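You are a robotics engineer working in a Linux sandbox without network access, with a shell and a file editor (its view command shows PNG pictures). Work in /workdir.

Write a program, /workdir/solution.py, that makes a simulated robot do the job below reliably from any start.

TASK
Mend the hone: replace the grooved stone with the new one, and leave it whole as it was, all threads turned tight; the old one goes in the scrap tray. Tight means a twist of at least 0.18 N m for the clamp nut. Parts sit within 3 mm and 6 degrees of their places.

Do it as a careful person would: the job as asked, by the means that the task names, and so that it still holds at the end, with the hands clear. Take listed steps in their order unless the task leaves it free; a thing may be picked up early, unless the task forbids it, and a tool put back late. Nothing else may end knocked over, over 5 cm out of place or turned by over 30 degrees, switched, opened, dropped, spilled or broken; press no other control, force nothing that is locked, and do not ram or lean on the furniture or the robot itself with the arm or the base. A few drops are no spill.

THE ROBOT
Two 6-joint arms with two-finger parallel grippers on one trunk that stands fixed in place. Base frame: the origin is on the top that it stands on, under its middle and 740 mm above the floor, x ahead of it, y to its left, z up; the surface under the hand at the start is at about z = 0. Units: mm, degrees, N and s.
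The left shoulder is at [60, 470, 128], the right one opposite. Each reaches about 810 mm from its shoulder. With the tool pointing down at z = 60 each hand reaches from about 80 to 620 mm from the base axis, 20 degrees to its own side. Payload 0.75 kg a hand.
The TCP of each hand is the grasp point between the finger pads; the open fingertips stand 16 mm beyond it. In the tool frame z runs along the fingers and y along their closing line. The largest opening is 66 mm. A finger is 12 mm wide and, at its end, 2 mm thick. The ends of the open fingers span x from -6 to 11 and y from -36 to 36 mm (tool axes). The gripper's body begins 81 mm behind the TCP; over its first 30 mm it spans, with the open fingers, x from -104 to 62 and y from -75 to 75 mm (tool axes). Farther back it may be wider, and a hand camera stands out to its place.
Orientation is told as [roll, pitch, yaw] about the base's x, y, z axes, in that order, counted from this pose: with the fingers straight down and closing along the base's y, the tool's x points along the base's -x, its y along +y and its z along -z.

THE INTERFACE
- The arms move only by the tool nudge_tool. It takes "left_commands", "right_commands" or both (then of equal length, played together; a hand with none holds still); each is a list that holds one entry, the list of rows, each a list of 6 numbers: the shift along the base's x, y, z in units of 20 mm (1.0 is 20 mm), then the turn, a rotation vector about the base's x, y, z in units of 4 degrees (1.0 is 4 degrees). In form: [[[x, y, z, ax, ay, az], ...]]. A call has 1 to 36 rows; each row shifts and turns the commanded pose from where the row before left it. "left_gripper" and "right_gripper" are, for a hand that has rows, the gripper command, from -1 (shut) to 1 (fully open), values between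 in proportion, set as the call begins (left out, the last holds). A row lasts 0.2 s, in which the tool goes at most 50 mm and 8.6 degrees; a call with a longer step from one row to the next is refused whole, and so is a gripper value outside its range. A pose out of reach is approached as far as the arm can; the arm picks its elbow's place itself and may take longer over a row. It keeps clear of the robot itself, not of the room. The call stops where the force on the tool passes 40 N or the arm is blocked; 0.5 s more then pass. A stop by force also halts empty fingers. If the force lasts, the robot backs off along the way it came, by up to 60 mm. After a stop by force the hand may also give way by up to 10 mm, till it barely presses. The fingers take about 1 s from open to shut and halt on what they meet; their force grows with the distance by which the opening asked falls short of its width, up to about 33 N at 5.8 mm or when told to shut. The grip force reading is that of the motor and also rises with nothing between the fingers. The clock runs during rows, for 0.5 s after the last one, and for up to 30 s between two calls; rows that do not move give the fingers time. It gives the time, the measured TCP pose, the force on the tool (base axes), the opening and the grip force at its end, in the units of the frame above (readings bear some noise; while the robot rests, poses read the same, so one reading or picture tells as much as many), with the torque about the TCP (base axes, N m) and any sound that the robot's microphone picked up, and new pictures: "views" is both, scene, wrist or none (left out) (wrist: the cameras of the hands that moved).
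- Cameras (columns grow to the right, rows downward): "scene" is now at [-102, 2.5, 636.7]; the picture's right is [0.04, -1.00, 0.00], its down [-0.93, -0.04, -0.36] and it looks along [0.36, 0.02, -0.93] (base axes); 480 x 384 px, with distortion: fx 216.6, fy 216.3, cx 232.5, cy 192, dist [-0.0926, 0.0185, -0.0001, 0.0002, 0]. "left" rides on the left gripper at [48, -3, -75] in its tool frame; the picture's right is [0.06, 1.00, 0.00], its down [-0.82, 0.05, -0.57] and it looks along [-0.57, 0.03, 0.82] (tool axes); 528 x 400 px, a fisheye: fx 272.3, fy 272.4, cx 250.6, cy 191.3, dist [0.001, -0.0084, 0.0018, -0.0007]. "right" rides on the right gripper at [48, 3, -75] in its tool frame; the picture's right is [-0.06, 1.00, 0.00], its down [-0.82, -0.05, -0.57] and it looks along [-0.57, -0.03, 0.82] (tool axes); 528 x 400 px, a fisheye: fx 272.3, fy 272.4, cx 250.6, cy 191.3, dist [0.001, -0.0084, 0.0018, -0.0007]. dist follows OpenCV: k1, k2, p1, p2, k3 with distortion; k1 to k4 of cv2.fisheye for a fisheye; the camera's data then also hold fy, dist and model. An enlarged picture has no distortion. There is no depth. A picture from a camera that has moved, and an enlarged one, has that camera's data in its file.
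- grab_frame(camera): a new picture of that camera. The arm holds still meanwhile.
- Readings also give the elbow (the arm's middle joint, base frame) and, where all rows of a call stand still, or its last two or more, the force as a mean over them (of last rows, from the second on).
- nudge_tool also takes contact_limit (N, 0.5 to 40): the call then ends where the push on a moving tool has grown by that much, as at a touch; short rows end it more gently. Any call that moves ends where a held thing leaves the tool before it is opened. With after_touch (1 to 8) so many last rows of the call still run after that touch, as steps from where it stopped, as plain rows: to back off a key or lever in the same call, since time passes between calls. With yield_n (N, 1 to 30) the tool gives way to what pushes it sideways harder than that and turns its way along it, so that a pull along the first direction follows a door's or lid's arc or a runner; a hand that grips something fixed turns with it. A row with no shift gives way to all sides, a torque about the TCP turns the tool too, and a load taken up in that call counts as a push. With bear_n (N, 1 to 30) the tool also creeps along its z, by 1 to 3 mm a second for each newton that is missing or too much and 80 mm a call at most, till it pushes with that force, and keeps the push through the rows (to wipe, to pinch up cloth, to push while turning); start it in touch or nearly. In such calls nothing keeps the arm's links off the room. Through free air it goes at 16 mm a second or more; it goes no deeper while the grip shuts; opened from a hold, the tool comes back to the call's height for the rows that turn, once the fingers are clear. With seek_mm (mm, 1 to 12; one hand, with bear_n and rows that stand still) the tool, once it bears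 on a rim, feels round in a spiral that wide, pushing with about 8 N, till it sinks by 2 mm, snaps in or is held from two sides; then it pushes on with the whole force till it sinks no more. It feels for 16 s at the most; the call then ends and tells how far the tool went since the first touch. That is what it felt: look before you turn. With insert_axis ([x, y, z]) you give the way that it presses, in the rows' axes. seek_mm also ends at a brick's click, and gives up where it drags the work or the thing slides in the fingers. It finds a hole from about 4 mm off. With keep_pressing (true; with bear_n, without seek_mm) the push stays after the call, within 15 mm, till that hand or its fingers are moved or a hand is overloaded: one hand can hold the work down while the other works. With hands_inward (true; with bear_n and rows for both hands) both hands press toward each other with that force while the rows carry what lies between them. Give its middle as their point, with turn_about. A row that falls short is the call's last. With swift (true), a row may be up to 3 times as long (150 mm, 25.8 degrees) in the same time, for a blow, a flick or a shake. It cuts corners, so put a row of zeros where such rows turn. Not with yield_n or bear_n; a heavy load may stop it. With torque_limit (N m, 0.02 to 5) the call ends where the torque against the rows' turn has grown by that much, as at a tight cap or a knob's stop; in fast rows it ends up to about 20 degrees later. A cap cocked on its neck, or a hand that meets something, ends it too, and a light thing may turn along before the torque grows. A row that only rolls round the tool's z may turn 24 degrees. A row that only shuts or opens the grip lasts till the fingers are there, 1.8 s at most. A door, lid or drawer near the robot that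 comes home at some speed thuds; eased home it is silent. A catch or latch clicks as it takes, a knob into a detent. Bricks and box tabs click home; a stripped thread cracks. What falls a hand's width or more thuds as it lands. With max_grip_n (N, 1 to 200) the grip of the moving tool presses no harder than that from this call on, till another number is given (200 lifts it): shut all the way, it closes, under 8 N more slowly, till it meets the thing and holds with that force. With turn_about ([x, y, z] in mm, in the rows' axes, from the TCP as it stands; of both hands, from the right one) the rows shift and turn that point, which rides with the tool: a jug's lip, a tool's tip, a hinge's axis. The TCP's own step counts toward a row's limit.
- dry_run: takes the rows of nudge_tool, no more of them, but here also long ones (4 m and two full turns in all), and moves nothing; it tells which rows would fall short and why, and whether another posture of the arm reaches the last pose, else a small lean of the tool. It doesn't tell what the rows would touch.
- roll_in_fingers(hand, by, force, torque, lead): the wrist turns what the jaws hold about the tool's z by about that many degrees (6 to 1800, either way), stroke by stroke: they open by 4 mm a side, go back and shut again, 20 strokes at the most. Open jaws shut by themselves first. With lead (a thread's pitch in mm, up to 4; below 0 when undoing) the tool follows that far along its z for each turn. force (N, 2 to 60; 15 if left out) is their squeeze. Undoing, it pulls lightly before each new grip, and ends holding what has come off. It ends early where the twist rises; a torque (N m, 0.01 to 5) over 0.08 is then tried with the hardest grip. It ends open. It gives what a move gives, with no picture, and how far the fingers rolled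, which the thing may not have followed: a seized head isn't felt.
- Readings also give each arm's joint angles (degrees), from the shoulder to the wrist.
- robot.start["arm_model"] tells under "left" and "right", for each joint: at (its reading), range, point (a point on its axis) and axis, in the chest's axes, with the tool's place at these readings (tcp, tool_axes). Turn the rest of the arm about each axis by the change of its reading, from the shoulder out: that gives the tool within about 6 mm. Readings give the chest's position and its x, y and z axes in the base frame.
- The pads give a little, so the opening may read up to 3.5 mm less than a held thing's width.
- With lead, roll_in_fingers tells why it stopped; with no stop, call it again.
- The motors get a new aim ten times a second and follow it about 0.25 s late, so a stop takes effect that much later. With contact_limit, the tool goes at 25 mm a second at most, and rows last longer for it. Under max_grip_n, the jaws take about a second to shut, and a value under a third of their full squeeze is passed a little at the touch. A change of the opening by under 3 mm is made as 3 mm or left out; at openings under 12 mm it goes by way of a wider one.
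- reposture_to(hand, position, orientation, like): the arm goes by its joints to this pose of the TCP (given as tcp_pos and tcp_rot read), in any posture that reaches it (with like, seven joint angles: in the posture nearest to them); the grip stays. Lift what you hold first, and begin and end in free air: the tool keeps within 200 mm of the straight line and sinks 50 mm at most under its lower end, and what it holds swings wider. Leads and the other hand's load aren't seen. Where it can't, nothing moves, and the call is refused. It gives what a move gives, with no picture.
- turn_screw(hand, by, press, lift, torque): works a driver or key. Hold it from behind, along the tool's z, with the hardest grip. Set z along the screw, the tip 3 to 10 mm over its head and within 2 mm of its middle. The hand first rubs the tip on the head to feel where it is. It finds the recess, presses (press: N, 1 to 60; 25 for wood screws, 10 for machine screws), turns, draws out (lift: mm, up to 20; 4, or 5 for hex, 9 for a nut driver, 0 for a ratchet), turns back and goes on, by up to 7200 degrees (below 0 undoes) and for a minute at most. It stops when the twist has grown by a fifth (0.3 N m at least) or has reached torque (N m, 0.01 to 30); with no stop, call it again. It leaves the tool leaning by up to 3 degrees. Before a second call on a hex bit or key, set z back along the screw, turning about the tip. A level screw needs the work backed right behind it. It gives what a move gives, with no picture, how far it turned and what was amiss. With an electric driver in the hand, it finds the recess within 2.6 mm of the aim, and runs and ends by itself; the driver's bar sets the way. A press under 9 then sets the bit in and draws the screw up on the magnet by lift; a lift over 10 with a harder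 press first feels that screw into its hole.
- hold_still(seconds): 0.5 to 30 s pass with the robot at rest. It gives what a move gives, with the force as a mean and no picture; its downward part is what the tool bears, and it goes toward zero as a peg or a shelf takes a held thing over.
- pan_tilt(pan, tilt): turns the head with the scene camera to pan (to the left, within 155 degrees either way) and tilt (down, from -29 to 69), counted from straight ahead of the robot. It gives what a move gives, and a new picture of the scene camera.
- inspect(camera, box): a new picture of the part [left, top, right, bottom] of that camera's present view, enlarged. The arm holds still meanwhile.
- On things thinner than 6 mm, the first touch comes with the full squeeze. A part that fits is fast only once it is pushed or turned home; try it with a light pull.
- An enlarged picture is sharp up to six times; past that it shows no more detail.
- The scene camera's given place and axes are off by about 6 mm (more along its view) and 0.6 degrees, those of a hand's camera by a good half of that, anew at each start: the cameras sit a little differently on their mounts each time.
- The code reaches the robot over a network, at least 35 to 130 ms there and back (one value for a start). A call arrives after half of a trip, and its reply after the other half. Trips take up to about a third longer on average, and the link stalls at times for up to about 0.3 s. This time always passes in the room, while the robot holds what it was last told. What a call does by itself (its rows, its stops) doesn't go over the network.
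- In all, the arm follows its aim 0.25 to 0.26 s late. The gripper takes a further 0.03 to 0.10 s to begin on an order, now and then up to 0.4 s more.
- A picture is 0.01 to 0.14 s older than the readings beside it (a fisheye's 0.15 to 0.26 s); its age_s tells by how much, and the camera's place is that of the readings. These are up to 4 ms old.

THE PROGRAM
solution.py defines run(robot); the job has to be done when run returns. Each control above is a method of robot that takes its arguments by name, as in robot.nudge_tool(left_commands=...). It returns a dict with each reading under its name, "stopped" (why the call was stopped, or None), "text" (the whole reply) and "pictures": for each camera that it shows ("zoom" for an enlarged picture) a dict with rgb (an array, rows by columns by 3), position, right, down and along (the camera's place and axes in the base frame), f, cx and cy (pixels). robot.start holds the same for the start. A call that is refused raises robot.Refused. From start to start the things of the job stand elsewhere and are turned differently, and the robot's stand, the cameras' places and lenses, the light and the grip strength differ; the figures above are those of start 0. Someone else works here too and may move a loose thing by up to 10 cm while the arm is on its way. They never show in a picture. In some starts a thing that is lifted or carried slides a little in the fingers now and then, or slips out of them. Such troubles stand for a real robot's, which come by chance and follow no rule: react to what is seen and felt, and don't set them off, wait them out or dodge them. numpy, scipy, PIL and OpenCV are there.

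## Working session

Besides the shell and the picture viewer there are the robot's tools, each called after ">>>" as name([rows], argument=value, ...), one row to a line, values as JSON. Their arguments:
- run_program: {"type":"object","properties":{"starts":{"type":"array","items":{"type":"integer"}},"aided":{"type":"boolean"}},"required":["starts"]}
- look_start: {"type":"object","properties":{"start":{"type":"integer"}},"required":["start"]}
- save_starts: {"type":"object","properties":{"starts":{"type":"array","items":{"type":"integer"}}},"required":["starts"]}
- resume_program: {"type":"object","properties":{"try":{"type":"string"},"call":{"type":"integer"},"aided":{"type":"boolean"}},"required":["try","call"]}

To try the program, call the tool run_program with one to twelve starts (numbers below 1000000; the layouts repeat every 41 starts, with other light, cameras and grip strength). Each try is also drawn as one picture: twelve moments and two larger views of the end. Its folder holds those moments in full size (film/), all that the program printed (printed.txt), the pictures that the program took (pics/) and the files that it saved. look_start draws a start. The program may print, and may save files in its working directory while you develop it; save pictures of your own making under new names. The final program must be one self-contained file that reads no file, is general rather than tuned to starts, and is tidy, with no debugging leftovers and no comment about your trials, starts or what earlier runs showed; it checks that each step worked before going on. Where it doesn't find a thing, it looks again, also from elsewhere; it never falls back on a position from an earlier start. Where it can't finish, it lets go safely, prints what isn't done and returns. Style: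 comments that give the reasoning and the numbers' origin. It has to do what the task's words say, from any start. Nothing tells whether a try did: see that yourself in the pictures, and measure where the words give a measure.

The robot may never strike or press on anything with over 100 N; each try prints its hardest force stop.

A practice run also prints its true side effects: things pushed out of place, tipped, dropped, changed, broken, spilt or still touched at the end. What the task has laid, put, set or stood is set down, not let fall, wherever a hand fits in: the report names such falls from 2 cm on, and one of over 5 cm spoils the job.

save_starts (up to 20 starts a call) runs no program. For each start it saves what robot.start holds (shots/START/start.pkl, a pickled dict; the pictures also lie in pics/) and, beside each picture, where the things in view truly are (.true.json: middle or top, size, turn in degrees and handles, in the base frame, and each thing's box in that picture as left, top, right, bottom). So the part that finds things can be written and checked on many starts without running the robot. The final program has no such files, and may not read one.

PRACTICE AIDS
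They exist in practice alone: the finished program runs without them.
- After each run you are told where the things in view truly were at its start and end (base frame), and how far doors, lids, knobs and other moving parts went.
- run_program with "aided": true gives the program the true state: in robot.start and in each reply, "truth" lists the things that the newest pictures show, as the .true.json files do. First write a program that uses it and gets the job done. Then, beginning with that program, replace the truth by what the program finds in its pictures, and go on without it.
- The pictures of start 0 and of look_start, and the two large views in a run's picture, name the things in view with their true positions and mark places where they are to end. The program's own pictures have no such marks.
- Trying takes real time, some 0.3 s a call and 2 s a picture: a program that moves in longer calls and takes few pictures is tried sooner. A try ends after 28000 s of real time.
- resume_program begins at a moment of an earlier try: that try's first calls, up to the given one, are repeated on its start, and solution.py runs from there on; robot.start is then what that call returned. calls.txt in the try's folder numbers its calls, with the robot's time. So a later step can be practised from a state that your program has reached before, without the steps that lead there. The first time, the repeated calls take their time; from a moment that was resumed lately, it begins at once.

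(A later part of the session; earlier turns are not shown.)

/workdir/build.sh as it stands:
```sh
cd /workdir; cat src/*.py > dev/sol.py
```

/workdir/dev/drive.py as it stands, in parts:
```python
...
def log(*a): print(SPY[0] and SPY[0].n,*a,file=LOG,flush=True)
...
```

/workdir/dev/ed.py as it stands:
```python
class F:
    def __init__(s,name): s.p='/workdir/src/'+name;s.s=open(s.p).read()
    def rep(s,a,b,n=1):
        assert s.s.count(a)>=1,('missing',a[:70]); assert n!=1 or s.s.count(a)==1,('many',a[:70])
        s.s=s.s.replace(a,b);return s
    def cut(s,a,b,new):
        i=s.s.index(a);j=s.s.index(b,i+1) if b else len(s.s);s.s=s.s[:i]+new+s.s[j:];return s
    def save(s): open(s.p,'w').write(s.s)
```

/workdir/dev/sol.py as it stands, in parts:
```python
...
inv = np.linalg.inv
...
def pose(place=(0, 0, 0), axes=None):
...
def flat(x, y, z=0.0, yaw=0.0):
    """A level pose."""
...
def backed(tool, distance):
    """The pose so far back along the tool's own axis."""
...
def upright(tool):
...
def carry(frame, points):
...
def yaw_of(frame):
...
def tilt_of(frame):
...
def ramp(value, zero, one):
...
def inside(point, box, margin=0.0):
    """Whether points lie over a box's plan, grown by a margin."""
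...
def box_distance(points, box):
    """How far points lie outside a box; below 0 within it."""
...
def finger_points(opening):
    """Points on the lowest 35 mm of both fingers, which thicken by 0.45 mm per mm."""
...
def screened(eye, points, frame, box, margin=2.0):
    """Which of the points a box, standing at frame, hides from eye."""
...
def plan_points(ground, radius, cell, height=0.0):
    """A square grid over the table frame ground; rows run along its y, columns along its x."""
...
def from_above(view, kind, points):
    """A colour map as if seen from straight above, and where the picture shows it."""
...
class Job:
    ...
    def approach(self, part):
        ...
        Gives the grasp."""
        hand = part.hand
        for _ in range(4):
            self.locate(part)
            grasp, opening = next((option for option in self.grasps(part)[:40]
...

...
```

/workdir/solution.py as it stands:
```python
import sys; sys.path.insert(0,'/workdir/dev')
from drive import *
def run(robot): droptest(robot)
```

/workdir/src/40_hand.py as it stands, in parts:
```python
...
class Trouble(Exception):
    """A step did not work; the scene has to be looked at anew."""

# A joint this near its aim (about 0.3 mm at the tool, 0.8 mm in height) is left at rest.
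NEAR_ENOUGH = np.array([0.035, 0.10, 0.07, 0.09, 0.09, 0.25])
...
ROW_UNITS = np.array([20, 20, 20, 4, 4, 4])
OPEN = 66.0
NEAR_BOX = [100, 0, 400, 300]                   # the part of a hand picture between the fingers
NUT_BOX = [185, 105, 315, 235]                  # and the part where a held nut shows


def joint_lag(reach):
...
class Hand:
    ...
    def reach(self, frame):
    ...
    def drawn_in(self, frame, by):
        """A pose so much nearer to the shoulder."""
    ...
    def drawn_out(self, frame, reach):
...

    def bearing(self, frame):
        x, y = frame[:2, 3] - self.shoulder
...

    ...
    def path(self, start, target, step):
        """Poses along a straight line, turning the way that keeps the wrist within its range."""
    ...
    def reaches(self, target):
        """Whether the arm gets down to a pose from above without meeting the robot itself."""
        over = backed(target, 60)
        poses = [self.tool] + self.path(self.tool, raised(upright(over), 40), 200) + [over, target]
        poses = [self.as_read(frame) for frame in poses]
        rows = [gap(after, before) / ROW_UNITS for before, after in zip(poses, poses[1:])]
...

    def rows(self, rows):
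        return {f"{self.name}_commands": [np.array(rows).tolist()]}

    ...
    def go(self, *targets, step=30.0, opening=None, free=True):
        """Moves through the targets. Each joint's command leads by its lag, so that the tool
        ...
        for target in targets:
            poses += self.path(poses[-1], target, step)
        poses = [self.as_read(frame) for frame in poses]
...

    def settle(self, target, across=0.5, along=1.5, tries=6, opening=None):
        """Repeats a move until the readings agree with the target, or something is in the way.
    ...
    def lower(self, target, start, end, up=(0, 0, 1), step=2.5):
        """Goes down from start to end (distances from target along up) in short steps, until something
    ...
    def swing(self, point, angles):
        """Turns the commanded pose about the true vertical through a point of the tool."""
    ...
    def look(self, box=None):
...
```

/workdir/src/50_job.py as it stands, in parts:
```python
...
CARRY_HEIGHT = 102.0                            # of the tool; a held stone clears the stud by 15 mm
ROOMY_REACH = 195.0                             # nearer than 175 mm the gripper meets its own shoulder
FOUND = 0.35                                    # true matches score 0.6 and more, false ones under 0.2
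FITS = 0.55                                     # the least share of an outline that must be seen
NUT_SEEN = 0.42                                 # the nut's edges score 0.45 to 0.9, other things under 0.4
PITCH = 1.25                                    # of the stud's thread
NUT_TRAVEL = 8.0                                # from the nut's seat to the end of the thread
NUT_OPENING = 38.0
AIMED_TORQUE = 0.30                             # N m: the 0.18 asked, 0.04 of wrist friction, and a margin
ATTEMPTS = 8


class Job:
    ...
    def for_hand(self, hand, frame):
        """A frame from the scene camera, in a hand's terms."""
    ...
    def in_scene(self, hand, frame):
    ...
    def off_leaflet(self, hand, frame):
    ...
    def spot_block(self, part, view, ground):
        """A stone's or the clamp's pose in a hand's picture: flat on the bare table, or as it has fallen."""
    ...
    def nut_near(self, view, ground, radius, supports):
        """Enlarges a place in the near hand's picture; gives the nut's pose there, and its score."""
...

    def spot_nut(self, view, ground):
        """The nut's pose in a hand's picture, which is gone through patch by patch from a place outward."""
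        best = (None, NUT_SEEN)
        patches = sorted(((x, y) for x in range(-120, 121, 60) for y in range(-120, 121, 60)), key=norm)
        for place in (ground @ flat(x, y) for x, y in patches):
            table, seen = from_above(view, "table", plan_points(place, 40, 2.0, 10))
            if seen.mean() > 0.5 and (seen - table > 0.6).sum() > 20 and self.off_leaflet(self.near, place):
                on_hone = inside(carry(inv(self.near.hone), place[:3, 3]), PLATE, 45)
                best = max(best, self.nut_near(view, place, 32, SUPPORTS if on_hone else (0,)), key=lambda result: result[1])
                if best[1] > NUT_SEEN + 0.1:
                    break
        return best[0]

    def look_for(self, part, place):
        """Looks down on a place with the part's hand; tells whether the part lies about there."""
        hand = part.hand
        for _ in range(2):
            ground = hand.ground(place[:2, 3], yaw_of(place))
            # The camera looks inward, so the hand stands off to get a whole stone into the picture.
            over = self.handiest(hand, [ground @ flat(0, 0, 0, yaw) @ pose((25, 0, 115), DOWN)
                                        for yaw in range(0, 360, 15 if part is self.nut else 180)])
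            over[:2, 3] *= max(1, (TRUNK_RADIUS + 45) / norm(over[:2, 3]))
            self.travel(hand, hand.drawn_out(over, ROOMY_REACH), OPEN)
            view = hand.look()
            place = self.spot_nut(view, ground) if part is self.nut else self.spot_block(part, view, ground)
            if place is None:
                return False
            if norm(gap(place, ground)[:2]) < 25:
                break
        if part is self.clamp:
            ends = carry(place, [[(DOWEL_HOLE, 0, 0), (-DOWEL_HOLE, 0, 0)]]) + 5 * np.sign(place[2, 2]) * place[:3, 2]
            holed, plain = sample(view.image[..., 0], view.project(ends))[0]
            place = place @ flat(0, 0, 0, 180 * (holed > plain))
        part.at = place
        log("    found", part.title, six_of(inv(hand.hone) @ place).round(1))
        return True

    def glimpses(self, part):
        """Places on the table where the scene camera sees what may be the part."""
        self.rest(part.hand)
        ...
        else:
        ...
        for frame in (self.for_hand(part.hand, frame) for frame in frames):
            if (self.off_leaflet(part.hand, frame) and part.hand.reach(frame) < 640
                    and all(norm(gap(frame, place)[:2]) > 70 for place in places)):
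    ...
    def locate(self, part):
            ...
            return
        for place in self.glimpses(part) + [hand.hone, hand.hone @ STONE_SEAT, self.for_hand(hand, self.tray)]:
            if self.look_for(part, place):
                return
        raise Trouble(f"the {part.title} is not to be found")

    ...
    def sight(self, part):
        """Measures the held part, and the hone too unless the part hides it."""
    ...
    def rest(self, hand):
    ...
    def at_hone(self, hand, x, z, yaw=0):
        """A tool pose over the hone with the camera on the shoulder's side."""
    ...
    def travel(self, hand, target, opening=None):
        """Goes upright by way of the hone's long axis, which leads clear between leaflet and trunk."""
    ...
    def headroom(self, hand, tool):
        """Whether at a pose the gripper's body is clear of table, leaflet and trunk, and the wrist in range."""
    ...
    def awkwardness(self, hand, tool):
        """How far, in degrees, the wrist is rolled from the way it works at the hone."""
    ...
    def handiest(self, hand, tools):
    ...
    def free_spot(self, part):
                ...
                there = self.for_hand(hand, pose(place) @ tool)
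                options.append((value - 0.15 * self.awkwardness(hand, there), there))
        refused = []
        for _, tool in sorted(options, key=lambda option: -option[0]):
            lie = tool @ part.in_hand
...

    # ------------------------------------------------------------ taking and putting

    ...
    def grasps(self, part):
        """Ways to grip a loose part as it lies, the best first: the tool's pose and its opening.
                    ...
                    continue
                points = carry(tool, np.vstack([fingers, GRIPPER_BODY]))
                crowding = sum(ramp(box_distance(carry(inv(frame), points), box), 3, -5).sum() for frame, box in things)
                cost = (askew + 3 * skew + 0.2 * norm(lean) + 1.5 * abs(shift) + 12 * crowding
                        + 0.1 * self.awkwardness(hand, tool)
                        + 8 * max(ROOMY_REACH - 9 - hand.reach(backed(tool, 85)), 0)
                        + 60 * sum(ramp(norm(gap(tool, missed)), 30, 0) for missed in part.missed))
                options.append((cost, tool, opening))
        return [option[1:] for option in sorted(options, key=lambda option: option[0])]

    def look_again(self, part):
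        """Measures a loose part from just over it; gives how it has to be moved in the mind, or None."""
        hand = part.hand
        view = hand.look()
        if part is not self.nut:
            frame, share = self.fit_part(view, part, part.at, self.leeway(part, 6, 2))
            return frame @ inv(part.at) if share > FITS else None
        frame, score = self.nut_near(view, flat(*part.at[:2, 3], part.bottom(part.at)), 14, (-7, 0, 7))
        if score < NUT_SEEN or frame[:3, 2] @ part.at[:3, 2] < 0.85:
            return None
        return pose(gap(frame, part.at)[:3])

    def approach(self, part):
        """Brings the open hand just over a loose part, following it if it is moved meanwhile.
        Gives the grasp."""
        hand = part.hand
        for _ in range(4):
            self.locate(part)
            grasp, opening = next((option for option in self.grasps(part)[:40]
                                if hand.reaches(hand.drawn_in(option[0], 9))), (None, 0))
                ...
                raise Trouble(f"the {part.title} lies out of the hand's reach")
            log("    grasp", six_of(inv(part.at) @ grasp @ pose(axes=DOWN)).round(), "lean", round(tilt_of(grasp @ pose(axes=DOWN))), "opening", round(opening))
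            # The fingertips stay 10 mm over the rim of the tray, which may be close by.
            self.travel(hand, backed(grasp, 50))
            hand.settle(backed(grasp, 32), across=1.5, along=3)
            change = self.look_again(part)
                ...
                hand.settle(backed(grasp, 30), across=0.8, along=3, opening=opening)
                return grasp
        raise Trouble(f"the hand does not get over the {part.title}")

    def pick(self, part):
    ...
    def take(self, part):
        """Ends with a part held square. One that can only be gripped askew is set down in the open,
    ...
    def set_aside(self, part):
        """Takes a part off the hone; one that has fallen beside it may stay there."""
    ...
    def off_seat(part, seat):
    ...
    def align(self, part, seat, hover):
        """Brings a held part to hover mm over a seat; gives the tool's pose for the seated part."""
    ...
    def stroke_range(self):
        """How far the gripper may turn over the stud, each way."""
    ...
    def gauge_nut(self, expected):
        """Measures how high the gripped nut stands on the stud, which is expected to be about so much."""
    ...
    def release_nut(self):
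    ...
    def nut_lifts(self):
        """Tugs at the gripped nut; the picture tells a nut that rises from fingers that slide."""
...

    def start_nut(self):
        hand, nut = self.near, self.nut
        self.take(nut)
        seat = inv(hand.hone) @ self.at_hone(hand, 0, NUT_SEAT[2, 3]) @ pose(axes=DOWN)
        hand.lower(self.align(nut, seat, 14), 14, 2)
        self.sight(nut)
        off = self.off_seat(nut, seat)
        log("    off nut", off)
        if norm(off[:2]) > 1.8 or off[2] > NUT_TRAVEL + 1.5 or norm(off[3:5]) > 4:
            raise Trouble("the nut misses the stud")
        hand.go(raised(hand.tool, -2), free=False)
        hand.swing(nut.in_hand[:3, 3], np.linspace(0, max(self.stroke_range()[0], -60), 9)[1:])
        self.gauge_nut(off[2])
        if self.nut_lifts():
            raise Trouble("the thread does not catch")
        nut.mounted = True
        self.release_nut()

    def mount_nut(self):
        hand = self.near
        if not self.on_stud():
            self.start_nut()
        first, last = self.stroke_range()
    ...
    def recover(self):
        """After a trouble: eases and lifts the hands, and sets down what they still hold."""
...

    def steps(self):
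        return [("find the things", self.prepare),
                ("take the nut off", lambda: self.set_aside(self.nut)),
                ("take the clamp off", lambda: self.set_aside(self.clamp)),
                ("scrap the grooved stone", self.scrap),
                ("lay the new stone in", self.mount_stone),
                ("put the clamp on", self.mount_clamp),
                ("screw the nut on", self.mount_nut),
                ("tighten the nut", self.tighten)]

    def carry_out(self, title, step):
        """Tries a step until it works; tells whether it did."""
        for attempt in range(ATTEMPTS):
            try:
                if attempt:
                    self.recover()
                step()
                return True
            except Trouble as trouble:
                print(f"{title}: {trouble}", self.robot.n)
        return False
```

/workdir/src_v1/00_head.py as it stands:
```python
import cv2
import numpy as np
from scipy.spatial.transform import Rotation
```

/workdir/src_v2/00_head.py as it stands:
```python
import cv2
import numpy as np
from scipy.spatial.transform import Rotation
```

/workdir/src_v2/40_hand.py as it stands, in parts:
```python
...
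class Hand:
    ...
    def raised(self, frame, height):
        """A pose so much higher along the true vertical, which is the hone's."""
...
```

```bash
cd /workdir/dev; rm -rf ../src_v3; cp -r ../src ../src_v3; cat > e1.py <<'E'
from ed import F
f=F('40_hand.py')
f.rep('''OPEN = 66.0
''','''OPEN = 66.0
# From the arm's model: the wrist lies 200 mm behind the tool's point, the shoulder at z = 128,
# and upper arm and forearm together measure 606 mm.
WRIST, SHOULDER_HEIGHT, FULL_STRETCH = 200.0, 128.0, 596.0
''')
f.rep('''    def bearing(self, frame):''','''    def overreach(self, frame):
        """By how much a pose lies too far out for the stretched arm."""
        wrist = backed(frame, WRIST)
        return max(self.reach(wrist) - np.sqrt(FULL_STRETCH ** 2 - (wrist[2, 3] - SHOULDER_HEIGHT) ** 2), 0)

    def within_reach(self, frame):
        return self.drawn_in(frame, self.overreach(frame))

    def bearing(self, frame):''')
f.rep('''        poses = [self.tool] + self.path(self.tool, raised(upright(over), 40), 200) + [over, target]
''','''        poses = [self.tool] + self.path(self.tool, self.within_reach(raised(upright(over), 40)), 200)
        poses += [self.within_reach(over), target]
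''')
f.rep('''            poses += self.path(poses[-1], target, step)''','''            poses += self.path(poses[-1], self.within_reach(target), step)''')
f.rep('''    def rows(self, rows):''','''    def first_reached(self, options):
        """The first of these tuples whose pose, its first item, the arm gets down to; else None."""
        refused = []
        for option in options:
            # A pose within 4 cm or 13 degrees of a refused one would fare no better.
            if all(norm(gap(option[0], other) * [1, 1, 1, 3, 3, 3]) > 40 for other in refused):
                if self.reaches(option[0]):
                    return option
                refused.append(option[0])
            if len(refused) == 25:
                break
        return None

    def rows(self, rows):''')
f.save()

f=F('50_job.py')
f.cut('''    def spot_nut(self, view, ground):''','''        if part is self.clamp:
            ends''','''    def spot_nut(self, view, ground):
        """The nut's likeliest pose in a hand's picture, which is gone through patch by patch from a place
        outward, and its score."""
        best = (None, NUT_HINTED)
        patches = sorted(((x, y) for x in range(-120, 121, 60) for y in range(-120, 121, 60)), key=norm)
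        for place in (ground @ flat(x, y) for x, y in patches):
            table, seen = from_above(view, "table", plan_points(place, 40, 2.0, 10))
            if seen.mean() > 0.5 and (seen - table > 0.6).sum() > 20 and self.off_leaflet(self.near, place):
                on_hone = inside(carry(inv(self.near.hone), place[:3, 3]), PLATE, 45)
                match = self.nut_near(view, place, 32, SUPPORTS if on_hone else (0,))
                best = max(best, match, key=lambda result: result[1])
                if best[1] > NUT_SEEN + 0.1:
                    break
        return best

    def look_for(self, part, place):
        """Looks down on a place with the part's hand; tells whether the part lies about there.
        What shows off the picture's middle, or only faintly, is looked at once more from over it."""
        hand = part.hand
        for _ in range(2):
            ground = hand.ground(place[:2, 3], yaw_of(place))
            # The camera looks inward, so the hand stands off to get a whole stone into the picture.
            over = self.handiest(hand, [ground @ flat(0, 0, 0, yaw) @ pose((25, 0, 115), DOWN)
                                        for yaw in range(0, 360, 15 if part is self.nut else 180)])
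            over[:2, 3] *= max(1, (TRUNK_RADIUS + 55) / norm(over[:2, 3]))
            self.travel(hand, hand.drawn_out(over, ROOMY_REACH), OPEN)
            view = hand.look()
            if part is self.nut:
                place, score = self.spot_nut(view, ground)
                sure = score > NUT_SEEN
            else:
                place, sure = self.spot_block(part, view, ground), True
            if place is None:
                return False
            if norm(gap(place, ground)[:2]) < 25:
                break
        if not sure:
            return False
''')
f.rep('''NUT_SEEN = 0.42                                 # the nut's edges score 0.45 to 0.9, other things under 0.4
''','''NUT_SEEN = 0.42                                 # the nut's edges score 0.45 to 0.9, other things under 0.4
NUT_HINTED = 0.33                               # a slanted or partly hidden view of it scores less
''')
f.rep("part.hand.reach(frame) < 640","part.hand.reach(frame) < 700")
f.rep('''[hand.hone, hand.hone @ STONE_SEAT, self.for_hand(hand, self.tray)]:''','''[self.for_hand(hand, self.tray), hand.hone, hand.hone @ STONE_SEAT]:''')
f.rep('''        raise Trouble(f"the {part.title} is not to be found")''','''        raise Missing(f"the {part.title} is not to be found")''')
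f.cut('''        refused = []
        for _, tool in sorted(options''','''    # ------------------------------------------------------------ taking''','''
        def roomy(tool):
            """It has to be gripped again there, the clamp with its holes toward the camera."""
            lie = tool @ part.in_hand
            again = flat(*lie[:3, 3], yaw_of(lie if part is self.clamp else tool)) @ part.grasp
            return self.headroom(hand, tool) and self.headroom(hand, again)

        options.sort(key=lambda option: -option[1])
        spot = hand.first_reached(option for option in options if roomy(option[0]))
        if spot is None:
            raise Trouble("the table has no free place")
        log("    spot", self.in_scene(hand, spot[0])[:3, 3].round(), "lean", round(tilt_of(spot[0] @ pose(axes=DOWN))))
        return spot[0] @ part.in_hand

''')
f.rep("options.append((value - 0.15 * self.awkwardness(hand, there), there))","options.append((there, value - 0.15 * self.awkwardness(hand, there)))")
f.cut('''                points = carry(tool, np.vstack([fingers, GRIPPER_BODY]))''','''    def look_again''','''                cost = (askew + 3 * skew + 0.2 * norm(lean) + 1.5 * abs(shift)
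                        + self.hindrance(part, tool, fingers, things)
                        + 0.1 * self.awkwardness(hand, tool)
                        + 8 * max(ROOMY_REACH - 9 - hand.reach(backed(tool, 85)), 0) + 8 * hand.overreach(tool)
                        + 60 * sum(ramp(norm(gap(tool, missed)), 30, 0) for missed in part.missed))
                options.append((tool, opening, cost))
        return sorted(options, key=lambda option: option[2])

    @staticmethod
    def hindrance(part, tool, fingers, things):
        """A cost for things that stand in the way of a grasp: of the fingers there and on their way
        in, of the gripper's body, or of the camera's last look."""
        over = backed(tool, LOOK_DISTANCE)
        points = np.vstack([carry(tool, fingers), carry(over, finger_points(OPEN)), carry(tool, GRIPPER_BODY)])
        margins = np.r_[np.zeros(len(points) - len(GRIPPER_BODY)), np.full(len(GRIPPER_BODY), 12)]
        eye, sights = (over @ part.hand.mount)[:3, 3], carry(part.at, 0.8 * part.points)
        crowding, hidden = 0, np.zeros(len(sights), bool)
        for frame, box in things:
            crowding += ramp(box_distance(carry(inv(frame), points), box) - margins, 3, -5).sum()
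            hidden |= screened(eye, sights, frame, box, 0)
        return 12 * crowding + 80 * ramp(hidden.mean(), 0.2, 0.7)

''')
f.cut('''            grasp, opening = next((option''','''            log("    grasp"''','''            # Nearer to the shoulder than planned the arm must still not meet itself.
            choice = hand.first_reached((hand.drawn_in(tool, 9), tool, opening) for tool, opening, _ in self.grasps(part))
            if choice is None:
                raise Missing(f"the {part.title} lies out of the hand's reach")
            _, grasp, opening = choice
''')
f.rep('''            # The fingertips stay 10 mm over the rim of the tray, which may be close by.
            self.travel(hand, backed(grasp, 50))
            hand.settle(backed(grasp, 32), across=1.5, along=3)''','''            self.travel(hand, backed(grasp, 50))
            hand.settle(backed(grasp, LOOK_DISTANCE), across=1.5, along=3)''')
f.rep('''                return grasp
        raise Trouble''','''                return grasp
            part.missed.append(grasp)
        raise Trouble''')
f.rep('''ROOMY_REACH = 195.0 ''','''LOOK_DISTANCE = 32.0                            # before a grasp; the fingertips are then over the tray's rim
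ROOMY_REACH = 195.0 ''')
f.cut('''    def start_nut(self):''','''    def mount_nut''','''    def start_nut(self):
        """Sets the nut on the stud and turns it, pressing lightly, until a tug finds the thread caught."""
        hand, nut = self.near, self.nut
        self.take(nut)
        for _ in range(3):
            seat = inv(hand.hone) @ self.at_hone(hand, 0, NUT_SEAT[2, 3]) @ pose(axes=DOWN)
            hand.lower(self.align(nut, seat, 14), 14, 2)
            self.sight(nut)
            off = self.off_seat(nut, seat)
            log("    off nut", off)
            if norm(off[:2]) > 1.8 or off[2] > NUT_TRAVEL + 1.5 or norm(off[3:5]) > 4:
                raise Trouble("the nut misses the stud")
            hand.go(raised(hand.tool, -2.5), free=False)
            hand.swing(nut.in_hand[:3, 3], np.linspace(0, max(self.stroke_range()[0], -90), 13)[1:])
            self.gauge_nut(off[2])
            if not self.nut_lifts():
                nut.mounted = True
                self.release_nut()
                return
        raise Trouble("the thread does not catch")

''')
f.cut('''    def steps(self):''',None,'''    def steps(self):
        return [("find the things", self.prepare),
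                ("take the nut off", lambda: self.set_aside(self.nut)),
                ("take the clamp off", lambda: self.set_aside(self.clamp)),
                ("scrap the grooved stone", self.scrap),
                ("lay the new stone in", self.mount_stone),
                ("put the clamp on", self.mount_clamp),
                ("screw the nut on", self.mount_nut),
                ("tighten the nut", self.tighten),
                ("see that the grooved stone is still in the tray", self.scrap)]

    def carry_out(self, title, step):
        """Tries a step until it works; tells whether it did."""
        searches = 0
        for attempt in range(ATTEMPTS):
            try:
                if attempt:
                    self.recover()
                step()
                return True
            except Trouble as trouble:
                print(f"Trying to {title}: {trouble}.")
                log("TROUBLE", title, trouble)
                searches += isinstance(trouble, Missing)
                if searches == SEARCHES:
                    break
        return False

    def withdraw(self):
        """Leaves the hands empty and clear of the work."""
        self.recover()
        for hand in self.hands:
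            if hand.hone is not None:
                self.rest(hand)


def run(robot):
    job = Job(robot)
    undone = job.steps()
    while undone and job.carry_out(*undone[0]):
        undone.pop(0)
    if not job.carry_out("take the hands clear", job.withdraw):
        undone.append(("take the hands clear", job.withdraw))
    print("Not done: " + "; ".join(title for title, _ in undone) + "." if undone else "The hone is mended.")
''')
f.rep("ATTEMPTS = 8\n","ATTEMPTS, SEARCHES = 8, 3                       # for each step: in all, and whole searches for a missing part\n")
f.save()
F('40_hand.py').rep('''# A joint this near''','''class Missing(Trouble):
    """A part is nowhere that a hand could take it."""


# A joint this near''').save()
E
python3 e1.py; grep -n "max(self.stroke_range()\[0\]" ../src_v3/50_job.py; grep -h "thread does not\|misses the stud" ../runs/0[34]*/printed.txt | head -20; grep -h "off nut" ../runs/0[34]*/log.txt | tail -30 | cut -c1-100
```

```text
717:        hand.swing(nut.in_hand[:3, 3], np.linspace(0, max(self.stroke_range()[0], -60), 9)[1:])
screw the nut on: the thread does not catch 325
screw the nut on: the nut misses the stud 263
screw the nut on: the thread does not catch 317
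390     off nut [ 0.04 -0.28  8.03 -0.11  0.05 -0.03]
285     off nut [-0.12 -0.2   7.9   0.06  0.33  0.13]
243     off nut [-0.17 -0.02  8.21  0.04  0.3  -0.14]
309     off nut [-0.07 -0.03  8.13 -0.12  0.19 -0.09]
316     off nut [ 0.01 -0.19  7.86  0.1   0.39  0.01]
296     off nut [-0.57 -0.04  7.91 -0.05  0.18  0.02]
259     off nut [-0.32  0.18  8.04  0.07  0.54  0.19]
263     off nut [-0.07 -0.04  7.41  0.08  0.42 -0.08]
307     off nut [-0.2  -0.01  8.23  0.05  0.33 -0.1 ]
320     off nut [-0.56 -0.    8.48  0.09  0.42 -0.1 ]
376     off nut [-0.35 -0.12  8.01  0.07  0.41  0.08]
343     off nut [-0.22 -0.11  7.93 -0.16  0.13  0.13]
313     off nut [-0.04 -0.02  8.17  0.14  0.23  0.13]
261     off nut [-0.09  0.13  8.15 -0.02  0.25  0.11]
260     off nut [-0.04 -0.12  7.77 -0.09  0.56  0.1 ]
260     off nut [-0.52 -0.04  8.12  0.04  0.36  0.04]
292     off nut [-0.32 -0.06  7.98 -0.07  0.29 -0.08]
263     off nut [-2.44 -0.69  9.7  -0.22  0.84  0.09]
312     off nut [-0.23  0.01  8.16 -0.    0.14  0.09]
365     off nut [-0.26 -0.07  8.07 -0.1   0.13  0.29]
307     off nut [-0.59  0.05  8.17  0.15  0.11 -0.  ]
287     off nut [-0.16 -0.09  8.06  0.05  0.12  0.09]
389     off nut [-0.33 -0.48  8.03 -0.12  0.22  0.03]
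```

```bash
cd /workdir/dev; cat > e2.py <<'E'
from ed import F
f=F('50_job.py')
f.rep("hand.go(raised(hand.tool, -2.5), free=False)","hand.go(raised(hand.tool, -3.5), free=False)")
f.rep("np.linspace(0, max(self.stroke_range()[0], -90), 13)[1:]","np.linspace(0, max(self.stroke_range()[0], -60), 9)[1:]")
f.rep('''        for _ in range(3):
            seat = inv(hand.hone)''','''        for _ in range(4):
            seat = inv(hand.hone)''')
f.save()
f=F('00_head.py')
f.s='''"""Mends the hone: nut and clamp off, grooved stone into the scrap tray, new stone in, clamp and nut on, nut tight.

The hand on the tray's side does the nut, the clamp and the grooved stone; the other lays the new stone in.
The arms are soft and their readings are off by millimetres and degrees, so the scene camera only tells
where to look. Each hand measures with its own camera, by fitting outlines of the things to its pictures,
in the posture in which it then works. Every step checks its result; after a trouble the hand is eased,
the part is looked for anew and the step is tried again.
"""
'''+f.s
f.save()
E
python3 e2.py; cat > ../final.sh <<'E'
cd /workdir; sh build.sh; grep -v '^ *log(' dev/sol.py > solution.py; python3 -m py_compile solution.py; awk 'length>120{print FILENAME": "FNR": "length}' solution.py; wc -l solution.py
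E
sh ../final.sh
```

```text
solution.py: 314: 121
solution.py: 542: 122
solution.py: 543: 123
solution.py: 653: 121
solution.py: 1428: 122
1810 solution.py
```

```bash
cd /workdir; cat > devsol.sh <<'E'
cd /workdir; sh build.sh; printf "import sys; sys.path.insert(0,'/workdir/dev')\nfrom drive import *\ndef run(robot): $1\n" > solution.py
E
sh devsol.sh 'whole(robot)'; cat solution.py
```

```text
import sys; sys.path.insert(0,'/workdir/dev')
from drive import *
def run(robot): whole(robot)
```

>>> run_program(starts=[200,201,202,203,204,205,206,207,208,209,210,211], aided=true)

```text
start 200: the program ran to its end; ended at 694 s after 467 calls; force stops 0; side effects: none; picture: runs/046_start200/film.png
truly, at the start (base frame, mm): new stone middle [245.0, 138.0, 13.0], turned -67.0 degrees; stone clamp middle [145.0, -1.0, 45.0], turned -90.0 degrees; clamp nut middle [145.0, -9.0, 59.0], turned -90.0 degrees; grooved stone middle [145.0, 75.0, 25.0], turned -90.0 degrees; tray top [75.0, -218.0, 4.0], turned -75.0 degrees; honing leaflet middle [460.0, 97.0, 133.0], turned -92.0 degrees; scrap tray middle [75.0, -218.0, 13.0], turned -75.0 degrees
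truly, at the end (base frame, mm): new stone middle [145.0, 75.0, 25.0], turned -90.0 degrees; stone clamp middle [145.0, 0.0, 45.0], turned -90.0 degrees; clamp nut middle [145.0, -9.0, 59.0], turned -97.0 degrees; grooved stone middle [78.0, -214.0, 17.0], turned -74.0 degrees; tray top [75.0, -218.0, 4.0], turned -75.0 degrees; middling rawhide disc middle [205.0, -650.0, 7.0], turned -90.0 degrees; wide brass plate middle [115.0, -650.0, 4.0], turned -90.0 degrees; scrap tray middle [75.0, -218.0, 13.0], turned -75.0 degrees; steel spacer middle [25.0, -650.0, 4.0], turned -90.0 degrees; smallest rawhide disc middle [115.0, -740.0, 7.0], turned -90.0 degrees; honing leaflet middle [460.0, 97.0, 133.0], turned -92.0 degrees

start 201: the program ran to its end; ended at 716 s after 464 calls; force stops 0; side effects: none; picture: runs/046_start201/film.png
truly, at the start (base frame, mm): new stone middle [147.0, 311.0, 13.0], turned -18.0 degrees; stone clamp middle [145.0, -1.0, 45.0], turned -90.0 degrees; clamp nut middle [145.0, -9.0, 59.0], turned -90.0 degrees; grooved stone middle [145.0, 75.0, 25.0], turned -90.0 degrees; tray top [172.0, -220.0, 4.0], turned -69.0 degrees; honing leaflet middle [429.0, 129.0, 133.0], turned -92.0 degrees; scrap tray middle [172.0, -220.0, 13.0], turned -69.0 degrees
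truly, at the end (base frame, mm): new stone middle [146.0, 74.0, 25.0], turned -90.0 degrees; stone clamp middle [145.0, 0.0, 45.0], turned -90.0 degrees; clamp nut middle [145.0, -9.0, 59.0], turned -56.0 degrees; grooved stone middle [188.0, -218.0, 17.0], turned -80.0 degrees; tray top [172.0, -220.0, 4.0], turned -69.0 degrees; scrap tray middle [172.0, -220.0, 13.0], turned -69.0 degrees; middling rawhide disc middle [205.0, -650.0, 7.0], turned -90.0 degrees; wide brass plate middle [115.0, -650.0, 4.0], turned -90.0 degrees; honing leaflet middle [429.0, 129.0, 133.0], turned -92.0 degrees; steel spacer middle [25.0, -650.0, 4.0], turned -90.0 degrees; smallest rawhide disc middle [115.0, -740.0, 7.0], turned -90.0 degrees

start 202: the program ran to its end; ended at 744 s after 453 calls; force stops 0; side effects: none; picture: runs/046_start202/film.png
truly, at the start (base frame, mm): new stone middle [159.0, 203.0, 13.0], turned -12.0 degrees; stone clamp middle [145.0, -1.0, 45.0], turned -90.0 degrees; clamp nut middle [145.0, -9.0, 59.0], turned -90.0 degrees; grooved stone middle [145.0, 75.0, 25.0], turned -90.0 degrees; tray top [27.0, -189.0, 4.0], turned -80.0 degrees; honing leaflet middle [373.0, -33.0, 133.0], turned -89.0 degrees; scrap tray middle [27.0, -189.0, 13.0], turned -80.0 degrees
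truly, at the end (base frame, mm): new stone middle [146.0, 74.0, 25.0], turned -90.0 degrees; stone clamp middle [145.0, -2.0, 45.0], turned -90.0 degrees; clamp nut middle [145.0, -9.0, 59.0], turned -98.0 degrees; grooved stone middle [20.0, -187.0, 17.0], turned -72.0 degrees; tray top [27.0, -189.0, 4.0], turned -80.0 degrees; middling rawhide disc middle [205.0, -650.0, 7.0], turned -90.0 degrees; wide brass plate middle [115.0, -650.0, 4.0], turned -90.0 degrees; steel spacer middle [25.0, -650.0, 4.0], turned -90.0 degrees; scrap tray middle [27.0, -189.0, 13.0], turned -80.0 degrees; smallest rawhide disc middle [115.0, -740.0, 7.0], turned -90.0 degrees
  [81] stopped: stopped in row 7 (right hand): the held thing left the tool; the commanded pose is now the measured one
Trying to take the nut off: the right arm was stopped (stopped in row 7 (right hand): the held thing left the tool; the commanded pose is now the measured one).

start 203: the program ran to its end; ended at 619 s after 391 calls; force stops 0; side effects: none; picture: runs/046_start203/film.png
truly, at the start (base frame, mm): new stone middle [228.0, 293.0, 13.0], turned 15.0 degrees; stone clamp middle [145.0, -1.0, 45.0], turned -90.0 degrees; clamp nut middle [145.0, -9.0, 59.0], turned -90.0 degrees; grooved stone middle [145.0, 75.0, 25.0], turned -90.0 degrees; tray top [115.0, -182.0, 4.0], turned -89.0 degrees; honing leaflet middle [405.0, 33.0, 133.0], turned -90.0 degrees; scrap tray middle [115.0, -182.0, 13.0], turned -89.0 degrees
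truly, at the end (base frame, mm): new stone middle [146.0, 74.0, 25.0], turned -90.0 degrees; stone clamp middle [145.0, 0.0, 45.0], turned -90.0 degrees; clamp nut middle [145.0, -9.0, 59.0], turned 126.0 degrees; grooved stone middle [125.0, -175.0, 17.0], turned -95.0 degrees; tray top [115.0, -182.0, 4.0], turned -89.0 degrees; middling rawhide disc middle [205.0, -650.0, 7.0], turned -90.0 degrees; wide brass plate middle [115.0, -650.0, 4.0], turned -90.0 degrees; scrap tray middle [115.0, -182.0, 13.0], turned -89.0 degrees; steel spacer middle [25.0, -650.0, 4.0], turned -90.0 degrees; smallest rawhide disc middle [115.0, -740.0, 7.0], turned -90.0 degrees

start 204: the program ran to its end; ended at 233 s after 137 calls; force stops 0; side effects: none; picture: runs/046_start204/film.png
truly, at the start (base frame, mm): new stone middle [180.0, 177.0, 13.0], turned -71.0 degrees; stone clamp middle [95.0, -51.0, 45.0], turned -90.0 degrees; clamp nut middle [95.0, -59.0, 59.0], turned -90.0 degrees; grooved stone middle [95.0, 25.0, 25.0], turned -90.0 degrees; tray top [180.0, -239.0, 4.0], turned -106.0 degrees; honing leaflet middle [407.0, -73.0, 133.0], turned -90.0 degrees; scrap tray middle [180.0, -239.0, 13.0], turned -106.0 degrees
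truly, at the end (base frame, mm): new stone middle [180.0, 177.0, 13.0], turned -71.0 degrees; stone clamp middle [95.0, -51.0, 45.0], turned -90.0 degrees; clamp nut middle [95.0, -59.0, 59.0], turned -90.0 degrees; grooved stone middle [95.0, 25.0, 25.0], turned -90.0 degrees; scrap tray middle [180.0, -239.0, 13.0], turned -106.0 degrees; honing leaflet middle [407.0, -73.0, 133.0], turned -90.0 degrees
Trying to take the nut off: the fingers closed to 0 mm, not on the nut.
Trying to take the nut off: the fingers closed to 0 mm, not on the nut.
Trying to take the nut off: the fingers closed to 0 mm, not on the nut.
Trying to take the nut off: the fingers closed to 0 mm, not on the nut.
Trying to take the nut off: the fingers closed to 0 mm, not on the nut.
Trying to take the nut off: the fingers closed to 0 mm, not on the nut.
Trying to take the nut off: the fingers closed to 0 mm, not on the nut.
Trying to take the nut off: the fingers closed to 0 mm, not on the nut.
GAVE UP take the nut off

start 205: the program ran to its end; ended at 917 s after 609 calls; force stops 0; side effects: none; picture: runs/046_start205/film.png
truly, at the start (base frame, mm): new stone middle [109.0, 317.0, 13.0], turned 39.0 degrees; stone clamp middle [95.0, -51.0, 45.0], turned -90.0 degrees; clamp nut middle [95.0, -59.0, 59.0], turned -90.0 degrees; grooved stone middle [95.0, 25.0, 25.0], turned -90.0 degrees; tray top [12.0, -238.0, 4.0], turned -98.0 degrees; honing leaflet middle [316.0, -89.0, 133.0], turned -90.0 degrees; scrap tray middle [12.0, -238.0, 13.0], turned -98.0 degrees
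truly, at the end (base frame, mm): new stone middle [96.0, 25.0, 25.0], turned 90.0 degrees; stone clamp middle [95.0, -52.0, 45.0], turned -90.0 degrees; clamp nut middle [95.0, -59.0, 59.0], turned -34.0 degrees; grooved stone middle [18.0, -230.0, 17.0], turned -98.0 degrees; tray top [12.0, -237.0, 4.0], turned -98.0 degrees; middling rawhide disc middle [155.0, -700.0, 7.0], turned -90.0 degrees; honing leaflet middle [316.0, -89.0, 133.0], turned -90.0 degrees; scrap tray middle [12.0, -237.0, 13.0], turned -98.0 degrees; wide brass plate middle [65.0, -700.0, 4.0], turned -90.0 degrees
Trying to find the things: the left camera does not make out its fingers.

start 206: the program ran to its end; ended at 634 s after 383 calls; force stops 0; side effects: none; picture: runs/046_start206/film.png
truly, at the start (base frame, mm): new stone middle [201.0, 296.0, 13.0], turned -12.0 degrees; stone clamp middle [145.0, -1.0, 45.0], turned -90.0 degrees; clamp nut middle [145.0, -9.0, 59.0], turned -90.0 degrees; grooved stone middle [145.0, 75.0, 25.0], turned -90.0 degrees; tray top [56.0, -178.0, 4.0], turned -70.0 degrees; honing leaflet middle [416.0, 19.0, 133.0], turned -74.0 degrees; scrap tray middle [56.0, -178.0, 13.0], turned -70.0 degrees
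truly, at the end (base frame, mm): new stone middle [145.0, 76.0, 25.0], turned -90.0 degrees; stone clamp middle [145.0, 0.0, 45.0], turned -90.0 degrees; clamp nut middle [145.0, -9.0, 59.0], turned 150.0 degrees; grooved stone middle [59.0, -175.0, 17.0], turned -71.0 degrees; tray top [56.0, -178.0, 4.0], turned -70.0 degrees; middling rawhide disc middle [205.0, -650.0, 7.0], turned -90.0 degrees; wide brass plate middle [115.0, -650.0, 4.0], turned -90.0 degrees; steel spacer middle [25.0, -650.0, 4.0], turned -90.0 degrees; scrap tray middle [56.0, -178.0, 13.0], turned -70.0 degrees; smallest rawhide disc middle [115.0, -740.0, 7.0], turned -90.0 degrees
  [175] stopped: stopped in row 9 (left hand): the held thing left the tool; the commanded pose is now the measured one
Trying to lay the new stone in: the left arm was stopped (stopped in row 9 (left hand): the held thing left the tool; the commanded pose is now the measured one).

start 207: the program ran to its end; ended at 711 s after 432 calls; force stops 0; side effects: none; picture: runs/046_start207/film.png
truly, at the start (base frame, mm): new stone middle [91.0, 258.0, 13.0], turned -166.0 degrees; stone clamp middle [145.0, -1.0, 45.0], turned -90.0 degrees; clamp nut middle [145.0, -9.0, 59.0], turned -90.0 degrees; grooved stone middle [145.0, 75.0, 25.0], turned -90.0 degrees; tray top [229.0, -163.0, 4.0], turned -78.0 degrees; honing leaflet middle [430.0, 189.0, 133.0], turned -80.0 degrees; scrap tray middle [229.0, -163.0, 13.0], turned -78.0 degrees
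truly, at the end (base frame, mm): new stone middle [145.0, 76.0, 25.0], turned -90.0 degrees; stone clamp middle [144.0, -1.0, 45.0], turned -87.0 degrees; clamp nut middle [145.0, -9.0, 59.0], turned -85.0 degrees; grooved stone middle [239.0, -159.0, 17.0], turned -77.0 degrees; tray top [229.0, -163.0, 4.0], turned -78.0 degrees; middling rawhide disc middle [205.0, -650.0, 7.0], turned -90.0 degrees; honing leaflet middle [430.0, 189.0, 133.0], turned -80.0 degrees; wide brass plate middle [115.0, -650.0, 4.0], turned -90.0 degrees; scrap tray middle [229.0, -163.0, 13.0], turned -78.0 degrees; steel spacer middle [25.0, -650.0, 4.0], turned -90.0 degrees; smallest rawhide disc middle [115.0, -740.0, 7.0], turned -90.0 degrees

start 208: the program ran to its end; ended at 648 s after 402 calls; force stops 0; side effects: none; picture: runs/046_start208/film.png
truly, at the start (base frame, mm): new stone middle [274.0, 232.0, 13.0], turned -76.0 degrees; stone clamp middle [145.0, -1.0, 45.0], turned -90.0 degrees; clamp nut middle [145.0, -9.0, 59.0], turned -90.0 degrees; grooved stone middle [145.0, 75.0, 25.0], turned -90.0 degrees; tray top [111.0, -247.0, 4.0], turned -80.0 degrees; honing leaflet middle [462.0, 52.0, 133.0], turned -87.0 degrees; scrap tray middle [111.0, -247.0, 13.0], turned -80.0 degrees
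truly, at the end (base frame, mm): new stone middle [145.0, 75.0, 25.0], turned -90.0 degrees; stone clamp middle [145.0, 0.0, 45.0], turned -90.0 degrees; clamp nut middle [145.0, -9.0, 59.0], turned 156.0 degrees; grooved stone middle [112.0, -234.0, 17.0], turned -87.0 degrees; tray top [111.0, -247.0, 4.0], turned -80.0 degrees; middling rawhide disc middle [205.0, -650.0, 7.0], turned -90.0 degrees; scrap tray middle [111.0, -247.0, 13.0], turned -80.0 degrees; wide brass plate middle [115.0, -650.0, 4.0], turned -90.0 degrees; steel spacer middle [25.0, -650.0, 4.0], turned -90.0 degrees; smallest rawhide disc middle [115.0, -740.0, 7.0], turned -90.0 degrees

start 209: the program ran to its end; ended at 654 s after 405 calls; force stops 0; side effects: none; picture: runs/046_start209/film.png
truly, at the start (base frame, mm): new stone middle [274.0, -413.0, 13.0], turned -154.0 degrees; stone clamp middle [155.0, 1.0, 45.0], turned 90.0 degrees; clamp nut middle [155.0, 9.0, 59.0], turned 90.0 degrees; grooved stone middle [155.0, -75.0, 25.0], turned 90.0 degrees; tray top [49.0, 192.0, 4.0], turned 82.0 degrees; scrap tray middle [49.0, 192.0, 13.0], turned 82.0 degrees
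truly, at the end (base frame, mm): new stone middle [156.0, -74.0, 25.0], turned -90.0 degrees; stone clamp middle [155.0, 1.0, 45.0], turned 90.0 degrees; clamp nut middle [155.0, 9.0, 59.0], turned -57.0 degrees; grooved stone middle [56.0, 195.0, 17.0], turned 86.0 degrees; tray top [49.0, 192.0, 4.0], turned 82.0 degrees; largest rawhide disc middle [435.0, 380.0, 7.0], turned 101.0 degrees; scrap tray middle [49.0, 192.0, 13.0], turned 82.0 degrees

start 210: the program ran to its end; ended at 745 s after 441 calls; force stops 0; side effects: none; picture: runs/046_start210/film.png
truly, at the start (base frame, mm): new stone middle [189.0, 319.0, 13.0], turned -133.0 degrees; stone clamp middle [145.0, -1.0, 45.0], turned -90.0 degrees; clamp nut middle [145.0, -9.0, 59.0], turned -90.0 degrees; grooved stone middle [145.0, 75.0, 25.0], turned -90.0 degrees; tray top [99.0, -198.0, 4.0], turned -95.0 degrees; honing leaflet middle [413.0, -68.0, 133.0], turned -104.0 degrees; scrap tray middle [99.0, -198.0, 13.0], turned -95.0 degrees
truly, at the end (base frame, mm): new stone middle [146.0, 76.0, 25.0], turned -90.0 degrees; stone clamp middle [145.0, -1.0, 45.0], turned -90.0 degrees; clamp nut middle [145.0, -9.0, 59.0], turned 55.0 degrees; grooved stone middle [104.0, -193.0, 17.0], turned -94.0 degrees; tray top [99.0, -198.0, 4.0], turned -95.0 degrees; middling rawhide disc middle [205.0, -650.0, 7.0], turned -90.0 degrees; wide brass plate middle [115.0, -650.0, 4.0], turned -90.0 degrees; scrap tray middle [99.0, -198.0, 13.0], turned -95.0 degrees; steel spacer middle [25.0, -650.0, 4.0], turned -90.0 degrees; smallest rawhide disc middle [115.0, -740.0, 7.0], turned -90.0 degrees; honing leaflet middle [413.0, -68.0, 133.0], turned -104.0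 degrees
  [142] stopped: stopped in row 7 (right hand): the held thing left the tool; the commanded pose is now the measured one
Trying to scrap the grooved stone: the right arm was stopped (stopped in row 7 (right hand): the held thing left the tool; the commanded pose is now the measured one).

start 211: the program ran to its end; ended at 740 s after 486 calls; force stops 0; side effects: none; picture: runs/046_start211/film.png
truly, at the start (base frame, mm): new stone middle [143.0, -305.0, 13.0], turned 167.0 degrees; stone clamp middle [105.0, 51.0, 45.0], turned 90.0 degrees; clamp nut middle [105.0, 59.0, 59.0], turned 90.0 degrees; grooved stone middle [105.0, -25.0, 25.0], turned 90.0 degrees; tray top [34.0, 236.0, 4.0], turned 53.0 degrees; largest rawhide disc middle [385.0, 430.0, 7.0], turned 101.0 degrees; scrap tray middle [34.0, 236.0, 13.0], turned 53.0 degrees
truly, at the end (base frame, mm): new stone middle [104.0, -26.0, 25.0], turned -90.0 degrees; stone clamp middle [105.0, 50.0, 45.0], turned 90.0 degrees; clamp nut middle [105.0, 59.0, 59.0], turned 81.0 degrees; grooved stone middle [45.0, 233.0, 17.0], turned 61.0 degrees; tray top [34.0, 236.0, 4.0], turned 53.0 degrees; largest rawhide disc middle [385.0, 430.0, 7.0], turned 101.0 degrees; steel spacer middle [225.0, 700.0, 4.0], turned 90.0 degrees; scrap tray middle [34.0, 236.0, 13.0], turned 53.0 degrees; wide brass plate middle [135.0, 700.0, 4.0], turned 90.0 degrees; middling rawhide disc middle [45.0, 700.0, 7.0], turned 90.0 degrees
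```

```bash
cd /workdir/runs; head -40 046_start204/log.txt | cut -c1-150; echo ----; head -30 046_start205/log.txt | cut -c1-150; grep "==" 046_start205/log.txt; cat ../dev/v.py; ls 046_start204/pics | head -30
```

```text
7     search red solid 0.87 [102. -64.] -90
7     search solid table 0.93 [ 194. -248.] 72
7     search orange table 0.94 [190. 172.] -72
9     fit 0.74 [-1.6 -0.3  1.2  0.1  0.1  0.9]
10     search red solid 0.81 [105. -70.] -90
10     fit 0.95 [-0.8  1.9  2.6  4.3 -1.4 -0.3]
12     fit 0.90 [ 1.6 -1.1  1.7 -0.1 -0.6 -0.3]
14     fit 0.88 [ 1.1 -1.3 -0.4 -0.3 -0.3 -0.3]
16     fit 0.90 [ 0.9 -1.   0.2 -0.1 -0.1 -0.3]
19     fit 0.63 [ 2.4 -2.3  7.4  0.  -0.2 -1.2]
20     search red solid 0.96 [ 90. -52.] -96
20     fit 0.92 [ 2.9  0.7 13.2  0.2  1.1 -0.2]
22     fit 0.93 [ 1.4 -0.8  0.1 -0.2 -0.1 -0. ]
24     fit 0.90 [ 0.1  0.7  0.1  0.1 -0.   0. ]
24 == state 24 t 43.1 0 find the things wall 78
31 TROUBLE take the nut off the fingers closed to 0 mm, not on the nut
37     fit 0.88 [-0.1 -0.3 -0.2 -0.   0.   0. ]
46 TROUBLE take the nut off the fingers closed to 0 mm, not on the nut
52     fit 0.89 [ 0.4 -1.3 -0.2 -0.   0.  -0.1]
59 TROUBLE take the nut off the fingers closed to 0 mm, not on the nut
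65     fit 0.90 [-0.2  1.3  0.1  0.   0.   0. ]
71 TROUBLE take the nut off the fingers closed to 0 mm, not on the nut
77     fit 0.90 [-0.1  0.  -0.2 -0.   0.  -0.1]
88 TROUBLE take the nut off the fingers closed to 0 mm, not on the nut
94     fit 0.90 [-0.1  0.2  0.1  0.   0.   0.1]
102 TROUBLE take the nut off the fingers closed to 0 mm, not on the nut
108     fit 0.89 [-0.1  0.2  0.1  0.   0.  -0.1]
118 TROUBLE take the nut off the fingers closed to 0 mm, not on the nut
124     fit 0.88 [-0.1 -0.6  0.   0.   0.   0. ]
134 TROUBLE take the nut off the fingers closed to 0 mm, not on the nut
134 == state 134 t 232.9 gave up wall 347
----
7     search red solid 0.90 [ 90. -60.] -90
7     search solid table 0.93 [  10. -232.] 84
7     search orange table 0.89 [110. 316.] 36
9     fit 0.60 [ 0.9 -0.1  8.1 -0.6 -1.3  3.7]
9 TROUBLE find the things the left camera does not make out its fingers
19     search red solid 0.90 [ 90. -60.] -90
19     search solid table 0.93 [  10. -232.] 84
19     search orange table 0.89 [110. 316.] 36
21     fit 0.77 [ 0.8 -2.   1.8  0.4  0.1  0.3]
22     search red solid 0.83 [ 93. -66.] -96
22     fit 0.93 [-2.1 -0.2  5.6 -0.4 -1.9  2.5]
24     fit 0.93 [-0.8 -0.4  0.3  0.1 -0.3  0.1]
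26     fit 0.88 [ 0.6 -0.1  0.  -0.  -0.1  0. ]
28     fit 0.88 [ 1.2 -0.2  0.4 -0.  -0.5 -0.1]
31     fit 0.65 [-3.7 -0.8  3.9  0.1  0.5 -0.4]
32     search red solid 0.94 [ 90. -54.] -90
32     fit 0.93 [ 1.4  0.9  4.4 -0.7  1.1  1.7]
34     fit 0.91 [ 0.1  0.4  0.4  0.1 -0.   0. ]
36     fit 0.90 [ 0.1 -0.4  0.2 -0.1  0.1 -0. ]
36 == state 36 t 66.0 0 find the things wall 114
43     fit 0.78 [-0.2 -1.1 -0.1 -0.  -0.1  0. ]
43     hold nut [ 1.  -1.1 -0.7 -0.  -0.1  0. ]
43     rise 0.6 0.5
49     fit 0.82 [-0.3 -1.1  0.1 -0.   0.1 -0. ]
49     hold nut [ 1.3 -1.1 -1.  -0.   0.1 -0. ]
49     rise 1.1 1.2
55     fit 0.86 [-0.  -1.1  0.  -0.   0.  -0. ]
55     hold nut [ 1.5 -1.1 -1.2 -0.   0.  -0. ]
55     rise 1.9 1.9
64     fit 0.83 [ 0.  -1.1 -0.  -0.  -0.2 -0. ]
36 == state 36 t 66.0 0 find the things wall 114
164 == state 164 t 238.6 1 take the nut off wall 440
189 == state 189 t 279.2 2 take the clamp off wall 504
220 == state 220 t 334.6 3 scrap the grooved stone wall 589
298 == state 298 t 477.8 4 lay the new stone in wall 821
385 == state 385 t 612.3 5 put the clamp on wall 1053
547 == state 547 t 849.4 6 screw the nut on wall 1471
608 == state 608 t 917.2 7 tighten the nut wall 1621
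609 == state 609 t 917.2 8 see that the grooved stone is still in the tray wall 1622
import pickle,sys,numpy as np,cv2
def load(run): return pickle.load(open(f'/workdir/runs/{run}/log.pkl','rb'))
def mont(ims,out='/workdir/pics/m.png',cols=3,scale=1.0,labels=None):
    ims=[cv2.resize(np.ascontiguousarray(i),None,fx=scale,fy=scale,interpolation=cv2.INTER_AREA if scale<1 else cv2.INTER_CUBIC) for i in ims]
    w=max(i.shape[1] for i in ims);h=max(i.shape[0] for i in ims)
    rows=(len(ims)+cols-1)//cols
    W=np.zeros((h*rows,w*cols,3),np.uint8)
    for k,i in enumerate(ims):
        if i.ndim==2: i=np.dstack([i]*3)
        y,x=h*(k//cols),w*(k%cols)
        W[y:y+i.shape[0],x:x+i.shape[1]]=i
        cv2.putText(W,str(labels[k] if labels else k),(x+3,y+14),0,.5,(255,255,0),1)
    cv2.imwrite(out,W[...,::-1])
def pics(run):
    import harness
    out=[];last=None
    for i,(n,k,r) in enumerate([x for x in harness.read(run) if x[0]!='note']):
        if 'left_tcp_pos' in r: last=r
        for c,p in r.get('pictures',{}).items(): out.append((i,k.get('camera',c),p,last,r.get('truth')))
    return out
000_left.json
000_left.png
000_right.json
000_right.png
000_scene.json
000_scene.png
009_scene.json
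009_scene.png
012_left.json
012_left.png
013_left.json
013_left.png
015_left.json
015_left.png
017_left.json
017_left.png
020_left.json
020_left.png
025_right.json
025_right.png
026_right.json
026_right.png
028_right.json
028_right.png
030_right.json
030_right.png
047_right.json
047_right.png
066_right.json
066_right.png
```

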